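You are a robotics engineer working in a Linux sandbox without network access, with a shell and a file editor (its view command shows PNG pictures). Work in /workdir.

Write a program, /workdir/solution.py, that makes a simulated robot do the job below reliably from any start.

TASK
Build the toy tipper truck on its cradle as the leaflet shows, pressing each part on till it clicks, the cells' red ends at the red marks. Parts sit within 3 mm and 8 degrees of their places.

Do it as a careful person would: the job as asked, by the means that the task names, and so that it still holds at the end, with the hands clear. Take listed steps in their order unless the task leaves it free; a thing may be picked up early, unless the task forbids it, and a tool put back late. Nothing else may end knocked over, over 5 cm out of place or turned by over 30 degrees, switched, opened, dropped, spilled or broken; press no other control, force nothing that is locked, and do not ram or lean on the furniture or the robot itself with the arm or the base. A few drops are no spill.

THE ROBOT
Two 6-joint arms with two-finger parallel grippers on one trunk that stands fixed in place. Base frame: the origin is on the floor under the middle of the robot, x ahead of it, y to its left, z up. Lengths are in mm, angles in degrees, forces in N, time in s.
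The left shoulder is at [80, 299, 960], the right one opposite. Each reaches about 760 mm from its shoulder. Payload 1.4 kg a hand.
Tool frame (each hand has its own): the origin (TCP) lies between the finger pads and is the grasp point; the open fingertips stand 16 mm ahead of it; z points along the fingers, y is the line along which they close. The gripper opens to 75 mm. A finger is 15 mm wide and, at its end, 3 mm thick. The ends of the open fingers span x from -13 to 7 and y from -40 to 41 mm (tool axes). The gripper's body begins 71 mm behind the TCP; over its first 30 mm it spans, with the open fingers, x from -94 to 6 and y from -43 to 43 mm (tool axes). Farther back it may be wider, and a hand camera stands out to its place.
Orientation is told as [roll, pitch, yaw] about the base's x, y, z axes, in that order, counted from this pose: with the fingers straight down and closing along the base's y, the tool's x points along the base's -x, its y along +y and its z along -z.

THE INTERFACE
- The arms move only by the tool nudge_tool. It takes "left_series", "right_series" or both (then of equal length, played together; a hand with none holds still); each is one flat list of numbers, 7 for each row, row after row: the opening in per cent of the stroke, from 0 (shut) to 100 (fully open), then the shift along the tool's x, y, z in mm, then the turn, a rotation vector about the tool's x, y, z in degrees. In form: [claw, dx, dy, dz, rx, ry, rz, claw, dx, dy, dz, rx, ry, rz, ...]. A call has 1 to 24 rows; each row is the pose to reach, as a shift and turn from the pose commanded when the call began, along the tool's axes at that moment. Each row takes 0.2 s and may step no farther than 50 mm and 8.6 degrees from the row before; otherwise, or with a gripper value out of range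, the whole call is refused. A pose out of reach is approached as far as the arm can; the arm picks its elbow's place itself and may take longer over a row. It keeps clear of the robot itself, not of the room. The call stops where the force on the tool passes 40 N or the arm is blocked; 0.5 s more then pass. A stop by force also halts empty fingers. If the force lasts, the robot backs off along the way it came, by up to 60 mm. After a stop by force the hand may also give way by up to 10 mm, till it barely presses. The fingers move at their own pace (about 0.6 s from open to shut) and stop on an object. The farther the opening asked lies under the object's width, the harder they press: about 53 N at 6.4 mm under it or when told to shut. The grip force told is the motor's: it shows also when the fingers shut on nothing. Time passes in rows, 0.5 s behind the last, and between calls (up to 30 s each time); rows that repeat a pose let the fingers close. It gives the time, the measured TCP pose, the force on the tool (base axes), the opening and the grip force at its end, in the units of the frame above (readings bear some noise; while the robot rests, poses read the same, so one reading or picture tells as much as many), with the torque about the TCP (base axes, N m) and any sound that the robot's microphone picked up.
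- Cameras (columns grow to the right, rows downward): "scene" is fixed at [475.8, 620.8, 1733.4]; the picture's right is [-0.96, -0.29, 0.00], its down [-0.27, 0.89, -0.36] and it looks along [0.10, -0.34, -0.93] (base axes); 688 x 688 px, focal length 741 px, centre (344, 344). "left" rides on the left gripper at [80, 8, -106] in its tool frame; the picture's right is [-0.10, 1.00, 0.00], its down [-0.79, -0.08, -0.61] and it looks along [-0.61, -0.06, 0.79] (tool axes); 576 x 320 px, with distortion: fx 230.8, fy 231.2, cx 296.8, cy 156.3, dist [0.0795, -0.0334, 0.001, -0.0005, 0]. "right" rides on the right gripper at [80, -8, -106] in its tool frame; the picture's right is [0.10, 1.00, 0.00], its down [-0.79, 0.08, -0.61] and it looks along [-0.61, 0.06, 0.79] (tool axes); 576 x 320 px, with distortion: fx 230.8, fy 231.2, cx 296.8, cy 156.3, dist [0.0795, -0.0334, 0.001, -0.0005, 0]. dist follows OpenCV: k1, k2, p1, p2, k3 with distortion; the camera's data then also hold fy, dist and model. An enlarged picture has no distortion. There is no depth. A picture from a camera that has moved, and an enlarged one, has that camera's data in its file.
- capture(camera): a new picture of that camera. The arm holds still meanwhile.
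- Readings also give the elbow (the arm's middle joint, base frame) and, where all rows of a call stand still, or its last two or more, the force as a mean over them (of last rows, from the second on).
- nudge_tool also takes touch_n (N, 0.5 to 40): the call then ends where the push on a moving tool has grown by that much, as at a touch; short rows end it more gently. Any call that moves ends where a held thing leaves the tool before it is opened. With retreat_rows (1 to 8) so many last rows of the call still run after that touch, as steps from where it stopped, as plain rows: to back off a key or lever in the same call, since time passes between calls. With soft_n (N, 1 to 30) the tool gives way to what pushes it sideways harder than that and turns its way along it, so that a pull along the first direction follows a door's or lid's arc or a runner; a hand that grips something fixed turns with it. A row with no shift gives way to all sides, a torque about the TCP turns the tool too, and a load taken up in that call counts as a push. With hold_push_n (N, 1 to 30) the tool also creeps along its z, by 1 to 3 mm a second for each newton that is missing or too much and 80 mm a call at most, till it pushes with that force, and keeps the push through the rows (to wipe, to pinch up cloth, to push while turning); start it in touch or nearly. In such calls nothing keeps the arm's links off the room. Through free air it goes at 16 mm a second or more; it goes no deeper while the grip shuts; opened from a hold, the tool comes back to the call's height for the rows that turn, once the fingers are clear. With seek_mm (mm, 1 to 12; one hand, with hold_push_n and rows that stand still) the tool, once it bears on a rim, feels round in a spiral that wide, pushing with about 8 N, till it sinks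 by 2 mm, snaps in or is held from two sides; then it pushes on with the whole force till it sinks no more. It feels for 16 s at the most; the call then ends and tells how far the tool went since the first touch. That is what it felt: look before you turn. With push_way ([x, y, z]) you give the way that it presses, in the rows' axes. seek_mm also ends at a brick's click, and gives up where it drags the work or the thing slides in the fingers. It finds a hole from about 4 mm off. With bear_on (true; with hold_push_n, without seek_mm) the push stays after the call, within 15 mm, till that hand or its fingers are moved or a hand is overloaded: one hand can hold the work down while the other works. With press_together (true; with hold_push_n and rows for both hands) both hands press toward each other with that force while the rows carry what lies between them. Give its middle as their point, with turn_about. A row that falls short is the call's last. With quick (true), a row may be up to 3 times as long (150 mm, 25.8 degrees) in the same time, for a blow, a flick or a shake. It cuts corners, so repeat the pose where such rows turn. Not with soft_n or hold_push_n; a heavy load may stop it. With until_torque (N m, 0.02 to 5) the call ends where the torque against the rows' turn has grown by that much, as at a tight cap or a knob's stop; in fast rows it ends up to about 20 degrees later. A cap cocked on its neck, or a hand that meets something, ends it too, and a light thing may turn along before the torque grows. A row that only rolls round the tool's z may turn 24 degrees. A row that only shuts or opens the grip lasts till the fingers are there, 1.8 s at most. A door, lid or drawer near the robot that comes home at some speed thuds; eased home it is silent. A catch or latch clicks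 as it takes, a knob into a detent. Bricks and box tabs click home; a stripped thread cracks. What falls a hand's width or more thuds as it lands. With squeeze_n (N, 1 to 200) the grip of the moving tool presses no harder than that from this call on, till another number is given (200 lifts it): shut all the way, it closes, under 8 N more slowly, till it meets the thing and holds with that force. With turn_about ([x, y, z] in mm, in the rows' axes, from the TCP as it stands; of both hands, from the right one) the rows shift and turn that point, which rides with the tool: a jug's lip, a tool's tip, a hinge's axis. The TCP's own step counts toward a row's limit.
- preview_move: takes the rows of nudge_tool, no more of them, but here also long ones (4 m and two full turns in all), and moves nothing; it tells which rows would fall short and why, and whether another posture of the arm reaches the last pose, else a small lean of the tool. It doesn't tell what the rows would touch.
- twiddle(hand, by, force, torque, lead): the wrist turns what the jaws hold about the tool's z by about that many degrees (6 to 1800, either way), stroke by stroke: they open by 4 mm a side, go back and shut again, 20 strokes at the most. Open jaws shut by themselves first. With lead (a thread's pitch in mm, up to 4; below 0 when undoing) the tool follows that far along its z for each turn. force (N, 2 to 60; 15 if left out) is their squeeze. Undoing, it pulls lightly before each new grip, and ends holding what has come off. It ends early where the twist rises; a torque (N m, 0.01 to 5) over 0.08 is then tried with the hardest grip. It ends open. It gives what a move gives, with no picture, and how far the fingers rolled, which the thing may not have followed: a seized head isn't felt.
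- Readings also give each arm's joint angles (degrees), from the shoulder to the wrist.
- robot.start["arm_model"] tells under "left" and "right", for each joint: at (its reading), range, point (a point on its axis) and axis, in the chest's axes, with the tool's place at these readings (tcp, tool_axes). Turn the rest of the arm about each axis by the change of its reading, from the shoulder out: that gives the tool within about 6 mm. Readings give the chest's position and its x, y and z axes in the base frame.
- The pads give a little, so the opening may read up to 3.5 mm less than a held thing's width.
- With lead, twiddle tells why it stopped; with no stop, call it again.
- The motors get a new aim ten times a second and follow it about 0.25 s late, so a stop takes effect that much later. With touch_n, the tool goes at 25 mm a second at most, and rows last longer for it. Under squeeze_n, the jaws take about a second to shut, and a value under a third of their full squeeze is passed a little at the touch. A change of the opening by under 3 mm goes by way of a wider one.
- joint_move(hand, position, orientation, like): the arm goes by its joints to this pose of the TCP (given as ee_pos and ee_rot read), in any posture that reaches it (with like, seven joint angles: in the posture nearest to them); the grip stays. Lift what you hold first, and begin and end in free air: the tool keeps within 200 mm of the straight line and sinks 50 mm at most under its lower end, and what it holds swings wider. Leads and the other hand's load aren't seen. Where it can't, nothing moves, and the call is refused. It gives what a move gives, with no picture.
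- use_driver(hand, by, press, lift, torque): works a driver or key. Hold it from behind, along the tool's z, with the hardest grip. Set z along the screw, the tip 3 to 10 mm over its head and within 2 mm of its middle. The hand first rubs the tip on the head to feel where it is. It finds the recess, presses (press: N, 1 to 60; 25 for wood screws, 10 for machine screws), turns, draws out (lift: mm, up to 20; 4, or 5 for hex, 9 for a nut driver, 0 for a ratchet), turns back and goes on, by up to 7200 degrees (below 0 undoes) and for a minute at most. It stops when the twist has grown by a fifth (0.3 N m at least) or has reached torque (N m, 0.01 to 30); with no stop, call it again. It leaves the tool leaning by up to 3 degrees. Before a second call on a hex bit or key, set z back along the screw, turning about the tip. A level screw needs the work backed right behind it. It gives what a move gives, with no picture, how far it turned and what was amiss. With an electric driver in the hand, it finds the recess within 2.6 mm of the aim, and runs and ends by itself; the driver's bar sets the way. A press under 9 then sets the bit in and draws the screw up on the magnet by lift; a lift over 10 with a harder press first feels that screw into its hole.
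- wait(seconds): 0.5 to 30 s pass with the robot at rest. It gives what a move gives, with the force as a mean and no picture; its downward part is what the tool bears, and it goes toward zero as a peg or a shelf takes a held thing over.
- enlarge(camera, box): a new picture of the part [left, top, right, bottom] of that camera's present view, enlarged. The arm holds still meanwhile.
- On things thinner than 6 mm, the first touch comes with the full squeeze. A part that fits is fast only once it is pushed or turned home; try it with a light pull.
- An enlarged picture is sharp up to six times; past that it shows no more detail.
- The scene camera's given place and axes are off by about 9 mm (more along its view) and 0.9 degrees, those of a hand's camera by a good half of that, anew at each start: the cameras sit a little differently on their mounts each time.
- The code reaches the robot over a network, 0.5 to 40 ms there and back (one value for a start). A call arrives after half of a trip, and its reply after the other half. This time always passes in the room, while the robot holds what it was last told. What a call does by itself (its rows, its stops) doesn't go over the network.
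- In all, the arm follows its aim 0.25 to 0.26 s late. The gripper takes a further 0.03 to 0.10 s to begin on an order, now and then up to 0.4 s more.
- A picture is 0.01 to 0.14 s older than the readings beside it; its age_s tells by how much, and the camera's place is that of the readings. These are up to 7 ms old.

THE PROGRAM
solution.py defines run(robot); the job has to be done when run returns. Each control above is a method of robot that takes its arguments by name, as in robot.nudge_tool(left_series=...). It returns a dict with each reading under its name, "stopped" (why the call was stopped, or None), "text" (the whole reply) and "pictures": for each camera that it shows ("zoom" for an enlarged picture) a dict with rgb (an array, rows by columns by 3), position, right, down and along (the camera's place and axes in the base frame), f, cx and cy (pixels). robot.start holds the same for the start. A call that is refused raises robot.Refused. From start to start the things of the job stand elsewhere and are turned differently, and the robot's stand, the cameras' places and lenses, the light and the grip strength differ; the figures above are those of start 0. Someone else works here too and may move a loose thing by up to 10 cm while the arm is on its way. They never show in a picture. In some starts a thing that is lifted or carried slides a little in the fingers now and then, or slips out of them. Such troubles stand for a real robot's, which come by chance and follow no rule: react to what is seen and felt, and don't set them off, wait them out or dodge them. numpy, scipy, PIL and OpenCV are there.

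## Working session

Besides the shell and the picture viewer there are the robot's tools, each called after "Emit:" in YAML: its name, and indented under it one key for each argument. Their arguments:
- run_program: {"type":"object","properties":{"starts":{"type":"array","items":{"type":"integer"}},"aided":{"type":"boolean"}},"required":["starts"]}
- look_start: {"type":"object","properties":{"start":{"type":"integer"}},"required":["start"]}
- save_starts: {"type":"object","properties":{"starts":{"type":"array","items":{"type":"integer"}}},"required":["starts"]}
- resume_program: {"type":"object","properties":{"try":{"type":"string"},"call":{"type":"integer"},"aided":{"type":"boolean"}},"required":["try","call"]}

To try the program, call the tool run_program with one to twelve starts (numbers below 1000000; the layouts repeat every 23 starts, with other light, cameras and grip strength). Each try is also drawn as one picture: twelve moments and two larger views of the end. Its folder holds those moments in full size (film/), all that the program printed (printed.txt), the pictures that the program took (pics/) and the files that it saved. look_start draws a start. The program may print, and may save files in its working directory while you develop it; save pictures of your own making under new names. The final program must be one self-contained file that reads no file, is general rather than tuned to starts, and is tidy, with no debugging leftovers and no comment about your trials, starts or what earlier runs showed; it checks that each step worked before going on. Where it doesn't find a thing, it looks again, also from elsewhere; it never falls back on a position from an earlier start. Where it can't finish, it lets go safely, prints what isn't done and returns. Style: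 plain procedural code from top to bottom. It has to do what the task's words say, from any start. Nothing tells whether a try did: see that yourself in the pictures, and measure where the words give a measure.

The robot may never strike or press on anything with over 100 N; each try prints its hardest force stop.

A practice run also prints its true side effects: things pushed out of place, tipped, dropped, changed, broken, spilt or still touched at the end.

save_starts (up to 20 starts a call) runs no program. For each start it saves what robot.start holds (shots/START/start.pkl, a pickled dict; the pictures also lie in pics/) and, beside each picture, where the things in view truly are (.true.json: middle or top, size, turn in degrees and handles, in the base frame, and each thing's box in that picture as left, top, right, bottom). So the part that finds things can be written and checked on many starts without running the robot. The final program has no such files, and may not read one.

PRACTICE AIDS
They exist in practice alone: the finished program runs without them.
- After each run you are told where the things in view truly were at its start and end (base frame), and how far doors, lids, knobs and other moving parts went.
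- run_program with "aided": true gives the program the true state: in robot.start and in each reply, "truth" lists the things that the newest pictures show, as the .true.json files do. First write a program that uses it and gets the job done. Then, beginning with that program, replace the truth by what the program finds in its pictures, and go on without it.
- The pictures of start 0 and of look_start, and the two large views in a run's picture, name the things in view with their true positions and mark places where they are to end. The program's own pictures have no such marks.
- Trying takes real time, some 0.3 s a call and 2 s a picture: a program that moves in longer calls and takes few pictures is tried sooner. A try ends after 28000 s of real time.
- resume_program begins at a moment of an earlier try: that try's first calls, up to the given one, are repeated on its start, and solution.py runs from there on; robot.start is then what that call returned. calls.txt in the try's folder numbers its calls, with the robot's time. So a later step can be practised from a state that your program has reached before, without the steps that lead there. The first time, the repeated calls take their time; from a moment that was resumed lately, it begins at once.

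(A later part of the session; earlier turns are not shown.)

```bash
cd /workdir; wc -l src/*.py; ls dev; cat src/8_job.py
```

```text
    73 src/0_head.py
    99 src/1_shapes.py
   212 src/2_parts.py
   278 src/3_see.py
   219 src/4_arm.py
   158 src/5_look.py
   288 src/6_plan.py
   289 src/7_survey.py
   521 src/8_job.py
    74 src/9_run.py
  2211 total
P.json
b1.py
b2.py
b3.py
ba.py
base0.py
cal0.py
cams0.pkl
d1.py
d2.py
dd.py
e1.py
e1x.py
e2.py
e3.py
ed.py
f.pkl
f1.py
f2.py
g.py
geo.py
h0.pkl
h0.py
h1.pkl
h1.py
h10.pkl
h2.pkl
h2.py
h3.py
h4.py
h4a.txt
h4b.txt
h5.py
h6.py
j.pkl
j0.py
j1.py
j2.py
j3.py
j_old.pkl
kin0.py
lay.pkl
models.py
o1.py
o1.txt
o2.py
o3.py
plans.py
pm.py
pv.py
r.py
r1.py
sh.py
sm.py
t1.py
w1.py
wrap.py
x1.py
x2.py
x3.py
# ---------------------------------------------------------------- handling the parts

TRIES = 48
SEATED = 40  # the height of the chassis in the cradle
BAD_MARK = -2.5
FORCES = (3, 6, 10, 14)
STRAIGHT_IN = [(np.eye(4), (0, 0, 0))]
ASIDE = np.array([(0, 0), (1.3, 0), (-1.3, 0), (2.6, 0), (0, 1.2), (0, -1.2), (-2.6, 0)])


def seat(on, place, depth, angle=0, spin=0, way=DOWN, tight=0, slope=0, most=10, entry=STRAIGHT_IN, demerit=0):
    """depth: how far the part goes in along its way; tight: how much of that it goes only when pressed;
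    slope: how steeply the lane falls that leads there; most: the greatest force;
    entry: the offsets from the seat that the part passes, and the forces there."""
    return SimpleNamespace(on=on, place=place, depth=depth, turned=turn(y=spin, z=angle), way=np.array(way, float),
                           tight=tight, lane=way + slope * DOWN, most=most, entry=entry,
                           demerit=demerit + abs(spin) / 12 * (abs(spin) > 10))


def seats_for(job, thing):
    """The free seats for a part, as the leaflet shows them. A wheel keeps to the side that it stood ready for,
    and the seats of a side are filled in such an order that no wheel hides the hardest one."""
    name, on = thing.name, {part.name: part for part in truck(job)}
    chassis = on.get("chassis")
    low_end_first = [(shift(-3, 0, 4) @ turn(y=8), (0, 0, -1)), (shift(1, 0, 3) @ turn(y=8), (2, 0, -2)),
                     (shift(1, 0, 3) @ turn(y=8), (5, 0, -2)), (np.eye(4), (4, 0, -3))]
    a_little_high = [(shift(z=0.4), (0, 0, 0))]  # the truck gives way upward, but not downward
    a_little_ahead = [(shift(0.7), (0, 0, 0))]
    leaning_in = [(shift(z=3.5) @ turn(x=8), (0, 0, 0))]  # within easier reach; the part drops level once let go
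    seats = dict(
        chassis=[seat(on["cradle"], (0, 0, SEATED), 7, most=6)],
        axle=[seat(chassis, (60, 0, 3), 10, angle, most=6, entry=a_little_ahead) for angle in (0, 180)],
        gearbox=[seat(chassis, (-62, 0, 3), 10), seat(chassis, (-62, 0, 3), 10, most=3, entry=leaning_in, demerit=2.3)],
        cell=[seat(chassis, (10.5, y, 16), 7, angle, most=14, entry=low_end_first)
              for y, angle in ((-10.6, 0), (10.6, 180))],
        cover=[seat(chassis, (10.5, 0, 7), 10, angle, entry=a_little_ahead) for angle in (0, 180)],
        wheel=[seat(chassis, (x, -37, 10), 10, 0, spin, (0, 1, 0), tight=8, most=14, entry=a_little_high)
               for x in (60, -62) for spin in (0, 14, 24)]
        + [seat(chassis, (x, 37, 10), 10, 180, spin, (0, -1, 0), tight=8, slope=slope, entry=a_little_high)
           for x, slope in ((-62, 0.3), (60, 0)) for spin in (0, -2, -4)],
        cab=[seat(chassis, (66, 0, 18), 7)],
        bed=[seat(chassis, (-30, 0, 28), 7)],
        beacon=[seat(on.get("cab"), (-5, 0, 50), 6, bearing(job, np.zeros(3)), most=6)])[name]
    seats = [s for s in seats if all(length((seat_pose(s) - t.pose)[:3, 3]) > 5 for t in truck(job) if t.name == name)]
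    if name != "wheel":
        return seats
    seats = [s for s in seats if s.place == next(other.place for other in seats if other.way @ s.way > 0)]
    ready = thing.home if thing.taken else thing.pose
    return [s for s in seats if ready is not None and s.way @ ready[:3, 1] > 0] or seats


def seat_under(thing, seats):
    """The seat that a part lies in, but for the last push."""
    for seat in seats:
        off = gap(seat_pose(seat), thing.pose)
        if thing.name in AXES:
            axis = AXES[thing.name]
            off[3:] = np.degrees(seat_pose(seat)[:3, axis] - thing.pose[:3, axis])
        along, angle = (2, 2.5) if thing.name == "chassis" else (max(seat.tight, 4.5), 9)
        if length(np.cross(off[:3], seat.way)) < 2.5 and abs(off[:3] @ seat.way) < along and length(off[3:]) < angle:
            return seat
    return None


def find(job, thing):
    """The pose at which the hand's camera sees a loose thing. In the robot's plans the thing keeps its height,
    which is known better than the hand's. For what the truck hides, the scene camera's word is taken."""
    view = look(job, corners([thing], 14))
    lean = min(0.8 + 0.5 * np.degrees(length(turn(*lie_of(thing))[2, :3] - thing.pose[2, :3])), 4)
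    yaw = 4 * (not on_end(thing.name, thing.pose))
    doubtful = lie_of(thing) == UPRIGHT and thing.name not in AXES and (thing.sought or not thing.taken)
    result, *turned = (locate(job, view, thing, (6, 6, 2.5, lean, lean, yaw), shift(*middle_of(thing)), pose)
                       for pose in (ways_round(thing.name, thing.pose) if doubtful else [thing.pose]))
    result = max([result] + [other for other in turned if other.share > result.share + 0.1], key=lambda r: r.share)
    if result.share * min(result.count / 50, 1) < (0.25 if thing.name in ("chassis", "gearbox") else 0.33):
        if (thing.sought or result.count < 15) and locate_hand(job, look(job, corners(truck(job)))):
            return thing.pose
        thing.lost = True
        raise Trouble(f"the {thing.name} isn't where it was")
    seen = right_way_round(view, result.pose) if thing.name == "wheel" else result.pose
    thing.pose = shift(z=middle_of(thing)[2] - apply(seen, KINDS[thing.name].middle)[2]) @ seen
    return seen


def opening_for(job, thing, tool, width, spare):
    """An opening that is wider than a thing by so much, or by less where the fingers would lose their room."""
    def room(extra):
        return clearance(tool[None], hand_skin(job, width + extra), others(job, thing))[0]

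    extra = 6
    while extra < spare and room(extra + 2) > np.clip(room(6) - 0.5, 1.5, 0.5 + extra / 4):
        extra += 2
    return min(width + extra, STROKE)


def grasp(job, thing, grip, width, squeeze):
    """Close the fingers on a thing. Gives False where it lies so far off that the grip has to be chosen anew."""
    planned = thing.pose @ grip
    height = corners([thing])[:, 2].max() - apply(planned, [6.5, 0, 16])[2]
    jaws(job, opening_for(job, thing, planned, width, 24 if width < 6 else 16))
    travel(job, raised(job, joints_for(job, planned), height + 22))
    goal = find(job, thing) @ grip
    if abs(gap(goal, planned)).max() > 12:
        return False
    follow(job, line(job, shift(z=height + 14) @ goal, goal, job.joints, 6)[:1])
    allowed = 1.6 if thing.name == "beacon" else 2.6
    for _ in range(4):
        settle(job, goal, DOWN, 0.6 * allowed, 0.6 * allowed)
        planned, goal = goal, find(job, thing) @ grip
        if abs(gap(goal, planned)).max() > 12:
            raise Trouble(f"the {thing.name} was moved")
        if length(gap(goal, tool_pose(job))[:3]) < allowed:
            break
    jaws(job, 0, squeeze_n=squeeze)
    thing.sought = False
    if thing.name == "cover" and job.width > width + 2:  # it lies crosswise: it is nearly square
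        thing.pose = ways_round(thing.name, thing.pose)[1]
    if not width - 4 < job.width < width + 2 or job.width < 0.6:
        raise Trouble(f"the fingers didn't close on the {thing.name}")
    if not thing.taken and length((thing.pose - thing.home)[:3, 3]) < 12:
        thing.home = thing.pose.copy()
    off = from_six(to_six(inv(tool_pose(job)) @ goal) * [1, 0, 1, 0, 1, 0])
    job.in_hand = off @ inv(grip if thing.name in AXES else squared(grip))
    job.held, job.held_width, thing.taken, thing.guessed = thing, job.width, True, []
    return True


def look_at_held(job):
    job.held.pose = tool_pose(job) @ job.in_hand
    locate_held(job, look(job, corners([job.held], 8)))


def rise(job):
    follow(job, [raised(job, job.joints, height) for height in (10, 20, 30, 40)])


def ease_off(job, share=1):
    send(job, [job.command + share * (job.joints - job.command)])


def let_go(job, way=DOWN):
    """Open the fingers and lift the hand away. On a wheel the hand keeps some of its push till then, lest it
    pull the wheel off, and it first slides outward, since a finger that rubbed on the tyre would lift the truck."""
    thing, width = job.held, job.width
    ease_off(job, 1 if way[2] else 0.5)
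    job.held = None
    jaws(job, opening_for(job, thing, thing.pose @ inv(job.in_hand), width, 14))
    if way[2] == 0:
        glide(job, shift(*-14 * (way + 0.3 * DOWN)) @ tool_pose(job))
        jaws(job, opening_for(job, thing, tool_pose(job), width, 24))
    rise(job)


def press(job, goal, lead, force):
    joints = joints_for(job, goal, job.joints)
    send(job, [joints + lead + push_lead(job, joints, np.array(force, float))], touching=True)


def go_in(job, start, goal, lead):
    send(job, line(job, start, goal, job.joints, 4) + lead, touching=True)


def lower_to(job, place):
    """Set the held thing down at a place that lies under it. With the truck, feel for the cradle's lips."""
    goal = place @ inv(job.in_hand)
    lead = settle(job, shift(z=9) @ goal, DOWN, 1.2, 3.5)
    go_in(job, shift(z=9) @ goal, goal, lead)
    if job.held.fitted:
        send(job, [job.command], touching=True, hold_push_n=6, seek_mm=6, push_way=(DOWN @ goal[:3, :3]).tolist())
        job.command = job.joints
    else:
        press(job, goal, lead, 2 * DOWN)
    job.held.pose = place.copy()
    let_go(job)


def set_down(job, seats, lie):
    """Put the held thing down in a lie, at a free place from which it can be taken on."""
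    place = staging(job, job.held, seats, lie, *present_grip(job))[1][0]
    approach(job, place @ inv(job.in_hand), -27 * DOWN)
    with suppress(Trouble):
        look_at_held(job)
    lower_to(job, place)


def draw_near(job):
    """Slide the held thing over the table toward the arm."""
    toward = (shoulder(job) - job.held.pose[:3, 3]) * [1, 1, 0]
    step = shift(*50 * toward / length(toward))
    job.held.pose = step @ job.held.pose
    glide(job, shift(z=1.5) @ step @ tool_pose(job))
    let_go(job)


def lift(job):
    """Lift the held thing. One that lies on the table is first drawn out from under what overhangs it."""
    points = np.vstack([hand_skin(job, job.width), apply(job.in_hand, KINDS[job.held.name].skin)])
    way = np.array([shift(z=height) for height in range(1, 48, 3)]) @ tool_pose(job)

    def room(step):
        return clearance(step @ way, points, others(job, job.held), 3, [LEAFLET]).min() - 0.03 * length(step[:3, 3])

    if corners([job.held])[:, 2].min() < 3 and room(shift()) < 2:
        steps = [shift(*far * turn(z=angle)[:3, 0]) for far in (5, 10, 16, 24) for angle in range(0, 360, 45)]
        glide(job, max([shift()] + steps, key=room) @ way[1])
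    follow(job, [raised(job, job.joints, 25)])


def take(job, thing, seats):
    """Pick a loose thing up. Gives the lie to set it down in, where it can't go to a seat in this grip."""
    grip, width, lie = choose_grip(job, thing, seats)
    by_the_tips = lie and out_of_reach(job, thing)
    rods = [seat for seat in seats if seat.tight and length((seat_pose(seat) - thing.pose)[:3, 3]) < 12]
    if grasp(job, thing, grip, width, 6 if by_the_tips else 15 if lie and thing.name == "beacon" else 50):
        if by_the_tips:
            return draw_near(job)
        if rods:
            withdraw(job, rods[0])
        lift(job)
        with suppress(Trouble):
            look_at_held(job)
    return lie


def present_grip(job):
    return inv(job.in_hand)[None], np.array([job.held_width])


def offer(job, seat, aside):
    """Bring the held part to just before its seat, by eye. Gives that tool pose and the lead that met it."""
    def before(distance):
        back = seat.way * seat.tight + seat.lane * (seat.depth - seat.tight + distance)
        return shift(*aside - back) @ seat_pose(seat, seat.entry[0][0]) @ inv(job.in_hand)

    if length(gap(before(5), tool_pose(job))[:3]) > 16:
        approach(job, before(5), -7 * seat.way - 9 * DOWN)
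        locate_truck(job, look(job, corners(truck(job))))
    lead = None
    for allowed in (0, 1.1, 1.4, 1.8, 99):
        near = corners([job.held], 8)
        view = look(job, np.vstack([near, apply(seat_pose(seat) @ inv(job.held.pose), near)]))
        locate_held(job, view)
        locate_truck(job, view)
        if rate_seats(job, job.held, [seat], *present_grip(job))[0, 0] < BAD_MARK:
            raise Trouble(f"the {job.held.name} lies badly in the fingers")
        miss = gap(before(5), tool_pose(job))
        if length(np.cross(miss[:3], seat.lane)) < allowed and length(miss[3:]) < 2 * allowed:
            break
        lead = settle(job, before(5), seat.lane, 0.8, 3.5)
    return before(5), lead


def insert(job, seat, misses):
    """Put the held part in its seat. After misses it aims a little aside, mostly along the line of sight,
    where the eye judges worst. Gives the tool pose at which the part is home, and the lead of the commands."""
    sight = (seat_pose(seat) @ inv(job.in_hand) @ job.eye - seat_pose(seat))[:3, 3]
    across = np.cross(sight, seat.way) / length(np.cross(sight, seat.way))
    aside = ASIDE[misses] @ np.array([np.cross(seat.way, across), across])
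    start, lead = offer(job, seat, aside)
    goals = [shift(*aside) @ seat_pose(seat, offset) @ inv(job.in_hand) for offset, _ in seat.entry]
    if seat.tight:
        lead = settle(job, shift(*-seat.tight * seat.way) @ goals[0], seat.lane, 0.9, 3, lead)
    else:
        go_in(job, start, goals[0], lead)
    for goal, (_, force) in zip(goals, seat.entry):
        if any(force):
            press(job, goal, lead, force)
    return goals[-1], lead


def press_home(job, seat, goal, lead):
    """Press the held part on, harder and harder, till it clicks or proves to bear on something else.
    A wheel is pressed only as long as the hand keeps in line with the rod, lest it lift or drag the truck."""
    lower = 0
    for force in FORCES:
        miss = gap(goal, tool_pose(job))[:3]
        left, astray = miss @ seat.way, length(np.cross(miss, seat.way))
        amiss = left > 2.5 or astray > 3.5 if seat.tight else left > seat.depth + 1
        if job.clicked or job.reply["stopped"] or force > seat.most or (force > 6 and amiss):
            break
        lower += 0.7 * min(miss[2], 0) * bool(seat.tight)
        press(job, shift(*[0, 0, lower] - seat.way * max(left - 1.5, 0)) @ goal, lead, force * (seat.way + 0.1 * DOWN))


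def how_far_out(job, seat):
    """How far the held part, as the picture shows it, stands off its seat."""
    view, hand = look(job, corners([job.held], 25)), shift(*tool_pose(job)[:3, 3])
    locate_held(job, view)
    seen = fit([(joined(truck(job)), block(job, view, truck(job)))], np.eye(4), (4, 4, 4, 1.2, 1.2, 1.2), hand)
    return length((job.held.pose - seen.pose @ release_pose(seat))[:3, 3])


def withdraw(job, seat):
    """Draw the held part straight back till it is clear of a seat."""
    out = (seat_pose(seat) - tool_pose(job) @ job.in_hand)[:3, 3] @ seat.way
    glide(job, shift(*-seat.way * (seat.depth + 8 - out)) @ tool_pose(job))
    jump(job, job.joints)


def put_in(job, seat, misses):
    """Try once to seat the held part. It stays in the hand if it has missed, unless it clicks after all."""
    thing = job.held
    press_home(job, seat, *insert(job, seat, misses))
    if not job.clicked and how_far_out(job, seat) > (6 if seat.tight else 3):
        pressed = tool_pose(job)
        ease_off(job)
        if not job.clicked:
            withdraw(job, seat)
        if not job.clicked:
            return
        glide(job, pressed)
    thing.pose = release_pose(seat)
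    let_go(job, seat.way)
    if not job.clicked:
        review(job, thing)


def poke(job, thing):
    """Press on the top of a part that lies in its seat, with the shut fingertips."""
    top = dict(cab=(-15, 0, 50), bed=(0, 0, 9.4)).get(thing.name, (0, 0, KINDS[thing.name].high[2]))
    place = apply(thing.pose, top)
    tools = np.array([hand_pose(place, azimuth, tilt) for azimuth in range(90, 181, 30) for tilt in range(20, 60, 10)])
    marks = rate(job, None, shift(z=4) @ tools, np.zeros(len(tools)), 0, DOWN, max(FORCES))
    if marks.max() < BAD_MARK:
        raise Trouble(f"the fingers can't get at the {thing.name}")
    goal = tools[(marks - 3 * length(tools[:, :2, 2])).argmax()]
    jaws(job, 0)
    approach(job, goal, -24 * DOWN)
    lead = settle(job, shift(z=7) @ goal, DOWN, 1.5, 3.5)
    go_in(job, shift(z=7) @ goal, goal, lead)
    for force in FORCES:
        if not (job.clicked or job.reply["stopped"]):
            press(job, goal, lead, force * DOWN)
    ease_off(job)
    rise(job)


def straddle(job, goal, opening):
    """Bring the open fingers down to a pose at the truck, by eye."""
    jaws(job, opening)
    approach(job, goal, -40 * DOWN)
    for height in (22, 0):
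        locate_truck(job, look(job, corners(truck(job))))
        settle(job, shift(z=height) @ goal, DOWN, 1.2, 2)


def pull_on(job, wheel, seat):
    """Take a wheel that sits on its rod by its tyre again, and press it home."""
    poses, widths, _ = grips(wheel.name)
    homes = release_pose(seat) @ poses
    out = shift(*-seat.way * max((seat_pose(seat) - wheel.pose)[:3, 3] @ seat.way, 1))
    marks = np.minimum(rate(job, wheel, homes, widths, 0), rate(job, wheel, out @ homes, widths, 8))
    if marks.max() < BAD_MARK:
        raise Trouble("the fingers can't get at the wheel")
    home = homes[marks.argmax()]
    straddle(job, out @ home, widths[0] + 8)
    jaws(job, 0, squeeze_n=50)
    lead = SLIDING * np.sign(joints_for(job, home, job.joints) - joints_for(job, out @ home, job.joints))
    press_home(job, seat, home, lead)
    job.held, job.held_width, job.in_hand = wheel, job.width, inv(home) @ wheel.pose
    let_go(job, seat.way)


def squeeze_on(job, wheel, seat):
    """Press a wheel that sits on its rod home between the fingers, against the block that carries the rod.
    One finger goes down outside the wheel, the other between that block and the wall on the other side."""
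    carrier = min((part for part in truck(job) if part.name in ("axle", "gearbox")),
                  key=lambda part: length((part.pose - wheel.pose)[:3, 3]))
    inner, outer = 17.3, (carrier.pose - wheel.pose)[:3, 3] @ seat.way + 13
    opening = min(inner + outer, STROKE)
    poses, _, demerits = grips(carrier.name)
    tools = shift(*seat.way * (inner - opening / 2)) @ carrier.pose @ poses
    marks = rate(job, None, tools, np.full(len(tools), opening), 0)
    if marks.max() < BAD_MARK:
        return pull_on(job, wheel, seat)
    straddle(job, tools[(merit(marks) - demerits).argmax()], opening)
    jaws(job, 0, squeeze_n=25)
    jaws(job, opening)
    rise(job)


def press_on(job, thing, seat):
    """Press home a part that lies in its seat."""
    return squeeze_on(job, thing, seat) if thing.name == "wheel" else poke(job, thing)


def review(job, thing):
    """See how a part lies that was let go on the truck."""
    jaws(job, STROKE)
    locate_truck(job, look(job, corners(truck(job) + [thing])))
    result = locate(job, look(job, corners([thing], 15)), thing, freedom(thing.name, 3, 3))
    thing.pose, thing.lost = result.pose, result.share < 0.25


def recover(job, seats):
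    """After trouble: free the hand and lift it, and trust less in what is known of it."""
    job.doubt[:6, :6] += 0.2 ** 2 * np.eye(6)
    if job.clicked or not job.held:
        job.held, job.opening = None, min(job.width + 10, STROKE)
        send(job, [job.joints])
    for seat in seats:
        if job.held and length((seat_pose(seat) - tool_pose(job) @ job.in_hand)[:3, 3]) < seat.depth + 2:
            with suppress(Trouble):
                withdraw(job, seat)
    rise(job)
    jump(job, job.joints)


def persist(job, step, *arguments):
    """Do a step that needs only a free hand, anew after trouble."""
    for _ in range(3):
        try:
            return step(job, *arguments)
        except (Trouble, job.robot.Refused) as trouble:
            print(trouble)
            with suppress(Trouble):
                recover(job, [])
    return step(job, *arguments)


def mount(job, thing):
    """Fit one part to the truck: step by step as it lies, with as many tries as it takes, within reason.
    It leaves off, with the hand free, where something seems amiss with the truck itself."""
    lie, misses, troubles, troubled, pokes = None, 0, 0, False, 0
    for _ in range(TRIES):
        seats, amiss = seats_for(job, thing), job.popped or troubles > 2
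        try:
            if troubled or (job.clicked and job.held):
                troubled = False
                recover(job, seats)
            elif job.clicked:
                thing.seat = min(seats, key=lambda seat: length((seat_pose(seat) - thing.pose)[:3, 3]))
                thing.pose, thing.lost, thing.fitted, job.clicked = seat_pose(thing.seat), False, True, False
            elif job.held:
                marks = rate_seats(job, thing, seats, *present_grip(job))[:, 0]
                if lie or amiss or marks.max() < BAD_MARK or misses >= len(ASIDE):
                    set_down(job, seats, lie or UPRIGHT)
                else:
                    put_in(job, seats[marks.argmax()], misses)
                    misses += 1
            elif amiss:
                return
            elif thing.lost:
                seek(job, thing, seats)
                if thing.lost:
                    break
            elif seat_under(thing, seats) and thing.name == "chassis":
                thing.fitted = True
            elif seat_under(thing, seats) and pokes < 2:
                pokes += 1
                press_on(job, thing, seat_under(thing, seats))
                if not job.clicked:
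                    review(job, thing)
            else:
                if seat_under(thing, seats) and thing.name == "axle":  # on its side it looks alike, but won't click
                    thing.pose = thing.pose @ shift(z=7) @ turn(y=90) @ shift(z=-7)
                misses, troubles, pokes = 0, 0, 0
                lie = take(job, thing, seats)
        except (Trouble, job.robot.Refused) as trouble:
            print(f"{thing.name}: {trouble}")
            troubles, troubled = troubles + 1, True
        if thing.fitted:
            return
    raise Trouble(f"the {thing.name} can't be {'found' if thing.lost else 'fitted'}")


# ---------------------------------------------------------------- checking the truck


def pose_askew(job):
    """The pose of the chassis, where the scene camera shows that the truck has come out of its cradle.
    That camera can't tell how far off the truck is, so shifts along its line of sight don't count."""
    parts, sight = truck(job)[1:], job.scene[:3, 3] / length(job.scene[:3, 3])
    sights = [(joined(parts), block(job, look(job, corners(truck(job), 15), "scene"), parts))]
    kept, moved = (fit(sights, np.eye(4), np.c_[np.diag(spread), np.r_[8 * sight, 0, 0, 0]], parts[0].pose)
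                   for spread in ((0.5, 1, 0.3, 0.3, 0.2, 0.5), (4, 4, 3, 5, 1.5, 3)))
    far = length(np.cross(apply(moved.pose - np.eye(4), corners(parts[:1])), sight)).max() > 3.2
    if not far or moved.share < max(kept.share + 0.05, 0.3):
        return None
    pose = moved.pose @ parts[0].pose
    return shift(*sight * (SEATED + 3 - pose[2, 3]) / sight[2]) @ pose


def set_right(job):
    """See that the truck sits in its cradle. If it doesn't, take it by its topmost part and set it back."""
    for _ in range(4):
        if job.held:
            place_truck(job, shift(z=SEATED))
            lower_to(job, job.held.pose)
        step_aside(job)
        pose = pose_askew(job)
        if pose is None:
            return
        top = [part for part in truck(job) if part.name in ("chassis", "cover", "cab", "bed")][-1]
        poses, widths, demerits = grips(top.name)
        try:
            place_truck(job, pose)
            best = (merit(rate(job, top, top.pose @ poses, widths, 8)) - demerits).argmax()
            grasp(job, top, poses[best], widths[best], 50)
        finally:
            place_truck(job, shift(z=SEATED))
    raise Trouble("the truck doesn't sit in its cradle")


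def find_loose(job):
    """An earlier part was heard to come off. One that is gone counts as lost; if none is,
    they are pressed in turn till one clicks."""
    view, parts = look(job, corners(truck(job), 15), "scene"), truck(job)[:1:-1]
    results = [locate(job, view, part, freedom(part.name, 1, 1)) for part in parts]
    shares = [result.share if result.count > 60 else 1 for result in results]
    if min(shares, default=1) < 0.2:
        gone, parts = parts[np.argmin(shares)], []
        gone.fitted, gone.lost = False, True
    for part in parts:
        with suppress(Trouble):
            if not job.clicked:
                press_on(job, part, part.seat)
    job.popped = job.clicked = False
    step_aside(job)
```

```bash
cd /workdir; cat src/9_run.py; cat dev/f1.py; cat dev/f2.py; cat dev/plans.py; cat dev/r.py
```

```text
# ---------------------------------------------------------------- the job


def make_job(robot):
    """All that is known of the arm, the cameras and the things, as it stands at the start."""
    job = SimpleNamespace(robot=robot, base=np.eye(4), errors=np.zeros(18), doubt=np.zeros((18, 18)), opening=STROKE,
                          held=None, clicked=False, popped=False, before=None, balance=dict(scene=1, left=1, right=1),
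                          things=[new_thing(name) for name in ["cradle"] + PARTS])
    use_arm(job, "left")
    return job


def draw_back(job):
    for side, y in (("right", -250), ("left", 250)):
        take_readings(job, job.robot.joint_move(hand=side, position=[260, y, 1020], orientation=[0, 0, 0],
                                                like=job.robot.start[side + "_joint angles"]))
    jump(job, job.joints)


def find_eye(job):
    for tilt in (40, 30, 50):
        hover(job, (20, -10, 150), 90, tilt)
        if calibrate_eye(job):
            return


def get_ready(job):
    """Take the hands out of the scene camera's way, find the things, and learn the hand's errors."""
    for step in (draw_back, find_cradle, step_aside, spot_lost, find_eye, find_hand):
        persist(job, step)
    if any(thing.lost for thing in job.things):
        persist(job, survey)
    job.things += [new_thing("holder", shift(*thing.pose[:2, 3])) for thing in others(job) if KINDS[thing.name].rest]


def build_truck(job):
    """Fit the parts in the leaflet's order, and check the truck after each."""
    def rank(thing):
        return PARTS.index(thing.name), not thing.taken, np.inf if thing.lost else thing.pose[:2, 3] @ [1, 0.7]

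    for _ in range(len(PARTS) + 6):
        persist(job, set_right if truck(job)[1:] else step_aside)
        if job.popped:
            persist(job, find_loose)
        loose = [thing for thing in job.things if thing.name in PARTS and not thing.fitted]
        if not loose:
            return
        note_table(job, min(loose, key=rank))
        mount(job, min(loose, key=rank))


def leave(job):
    """Put down what the hand still holds, and take the hand away."""
    if job.held and job.held.fitted:
        lower_to(job, job.held.pose)
    if job.held:
        seats = seats_for(job, job.held)
        recover(job, seats)
        if job.held:
            set_down(job, seats, lie_of(job.held))
    if truck(job):
        persist(job, step_aside)


def run(robot):
    job = make_job(robot)
    for steps in ((get_ready, build_truck), (leave,)):
        try:
            for step in steps:
                step(job)
        except (Trouble, robot.Refused) as trouble:
            print(trouble)
    left = [thing.name for thing in job.things if thing.name in PARTS and not thing.fitted]
    print("Not fitted: " + ", ".join(left) if left else "The truck is built.")
import traceback
START=int(os.path.basename(os.getcwd()).split('_start')[-1]) if '_start' in os.getcwd() else -1
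PLAN=PLANS.get(START,{})
DEV.mode=None;DEV.rng=np.random.default_rng(START%1000+7*SEED)
def force_drop(job,where):
    t=job.held
    if t and DEV.mode==where:
        DEV.mode=None;print(f'FORCED DROP {t.name} {where} at',middle_of(new_thing(t.name,tool_pose(job)@job.in_hand)))
        job.robot.nudge_tool(left_series=[min(100,(job.width+9)/.75),0,0,0,0,0,0]*2) if job.width>20 else job.robot.nudge_tool(left_series=[(job.width+9)/.75,0,0,0,0,0,0]*2)
        jaws(job,0)
_offer=offer
def offer(job,seat,aside):
    DEV.offering=True
    try: r=_offer(job,seat,aside)
    finally: DEV.offering=False
    force_drop(job,'seat');return r
DEV.offering=False
_approach=approach
def approach(job,goal,offset):
    force_drop(job,'lift')
    if job.held and DEV.offering and DEV.mode=='way':
        mid=(reach(job,shift(z=25)@goal)[0]+raised(job,job.joints,50))/2;travel(job,mid);force_drop(job,'way')
    _approach(job,goal,offset)
    if job.held and DEV.offering:
        force_drop(job,'above')
        if DEV.mode=='near':
            travel(job,reach(job,shift(*DEV.rng.uniform((-18,-28,4),(18,6,15)))@tool_pose(job),job.joints)[0]);force_drop(job,'near')
def build_truck(job):
    for name in PLAN.get('parts',PARTS):
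        name,_,DEV.mode=name.partition(':')
        if DEV.calls>PLAN.get('cap',1400): break
        DEV.cap=DEV.calls+PLAN.get('each',380)
        loose = [thing for thing in job.things if thing.name == name and not thing.fitted and not getattr(thing,'skip',0)]
        t=min(loose, key=lambda thing: np.inf if thing.lost else thing.pose[:2, 3] @ [1, 0.7])
        try: mount(job,t)
        except Exception as e:
            DEV.cap=1e9;print('FAILED',name,repr(e));t.skip=1
            if not isinstance(e,(Trouble,TimeoutError)): print(' '+traceback.format_exc())
            if not PLAN and isinstance(e,(Trouble,TimeoutError)): raise Trouble('stop')
            job.held=None;job.clicked=False
            with suppress(Trouble): recover(job,[])
            w=[w for w in whats_true(job,t.name) if all(length(middle_of(o)-w[0])>9 for o in others(job,t) if o.name==t.name)]
            if w: t.pose,t.lost=shift(*w[0][0])@turn(z=w[0][1])@turn(x=w[0][2]-90*(name=='wheel'))@shift(*-KINDS[name].middle),False
            if name=='chassis': break
        DEV.cap=1e9
_cg=choose_grip
def choose_grip(job,t,seats):
    try: return _cg(job,t,seats)
    except Trouble:
        checkpoint(job,f'stuck{DEV.calls}');t.stuck=getattr(t,'stuck',0)+1
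        if t.stuck>3: raise TimeoutError('stuck')
        raise
_ph=press_home
def press_home(job,s,g,l):
    if DEV.mode=='soft': s=SimpleNamespace(**{**vars(s),'most':3})
    _ph(job,s,g,l)
import traceback
START=int(os.path.basename(os.getcwd()).split('_start')[-1]) if '_start' in os.getcwd() else -1
PLAN=PLANS.get(START,{})
DEV.rng=np.random.default_rng(START%1000+7*SEED)
def force_askew(job):
    top=[p for p in truck(job) if p.name in ("chassis","cover","cab","bed")][-1]
    poses,widths,demerits=grips(top.name);best=(merit(rate(job,top,top.pose@poses,widths,8))-demerits).argmax()
    grasp(job,top,poses[best],widths[best],50)
    d=DEV.rng.uniform((4,-3,-3),(6,3,3))*[DEV.rng.choice([-1,1]),1,1]
    t=tool_pose(job);up=shift(z=10)@t;glide(job,up);glide(job,shift(d[0],d[1])@turn(z=d[2])@up);glide(job,shift(d[0],d[1],3)@turn(z=d[2])@t)
    print('FORCED ASKEW',d);job.held=None;jaws(job,STROKE);rise(job);place_truck(job,shift(z=SEATED))
def force_pull(job,name):
    t=[p for p in truck(job) if p.name==name][0];s=t.seat
    poses,widths,demerits=grips(name);best=(merit(rate(job,t,t.pose@poses,widths,8))-demerits).argmax()
    keep=t.pose.copy();grasp(job,t,poses[best],widths[best],50)
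    glide(job,shift(*-30*s.way)@tool_pose(job));print('FORCED PULL popped',job.popped);job.held=None;jaws(job,STROKE);rise(job);t.pose=keep
_m2=mount
def mount(job,t):
    if DEV.calls>PLAN.get('cap',1500): raise Trouble('total cap')
    DEV.cap=DEV.calls+PLAN.get('each',400)
    try: _m2(job,t)
    except TimeoutError: raise Trouble('part cap')
    except Trouble: raise
    except Exception: print(' '+traceback.format_exc());raise Trouble('crash')
    finally: DEV.cap=1e9
    key=t.name+str(sum(o.fitted and o.name==t.name for o in job.things))
    act=PLAN.pop(key,None) if t.fitted else None
    try:
        if act=='askew': force_askew(job)
        elif act=='stop': raise Trouble('planned stop')
        elif act: force_pull(job,act)
    except Trouble as e:
        if act=='stop': raise
        print('FORCE FAILED',e);job.held=None;recover(job,[])
_cg=choose_grip
def choose_grip(job,t,seats):
    try: return _cg(job,t,seats)
    except Trouble:
        checkpoint(job,f'stuck{DEV.calls}');t.stuck=getattr(t,'stuck',0)+1
        if t.stuck>3: raise TimeoutError('stuck')
        raise
SEED=1
PLANS={120:{'cover1':'askew','cab1':'askew'},121:{'axle1':'askew','beacon1':'askew'},122:{'gearbox1':'askew','wheel4':'askew','bed1':'askew'}}
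def run(robot): _run(Proxy(robot))
```

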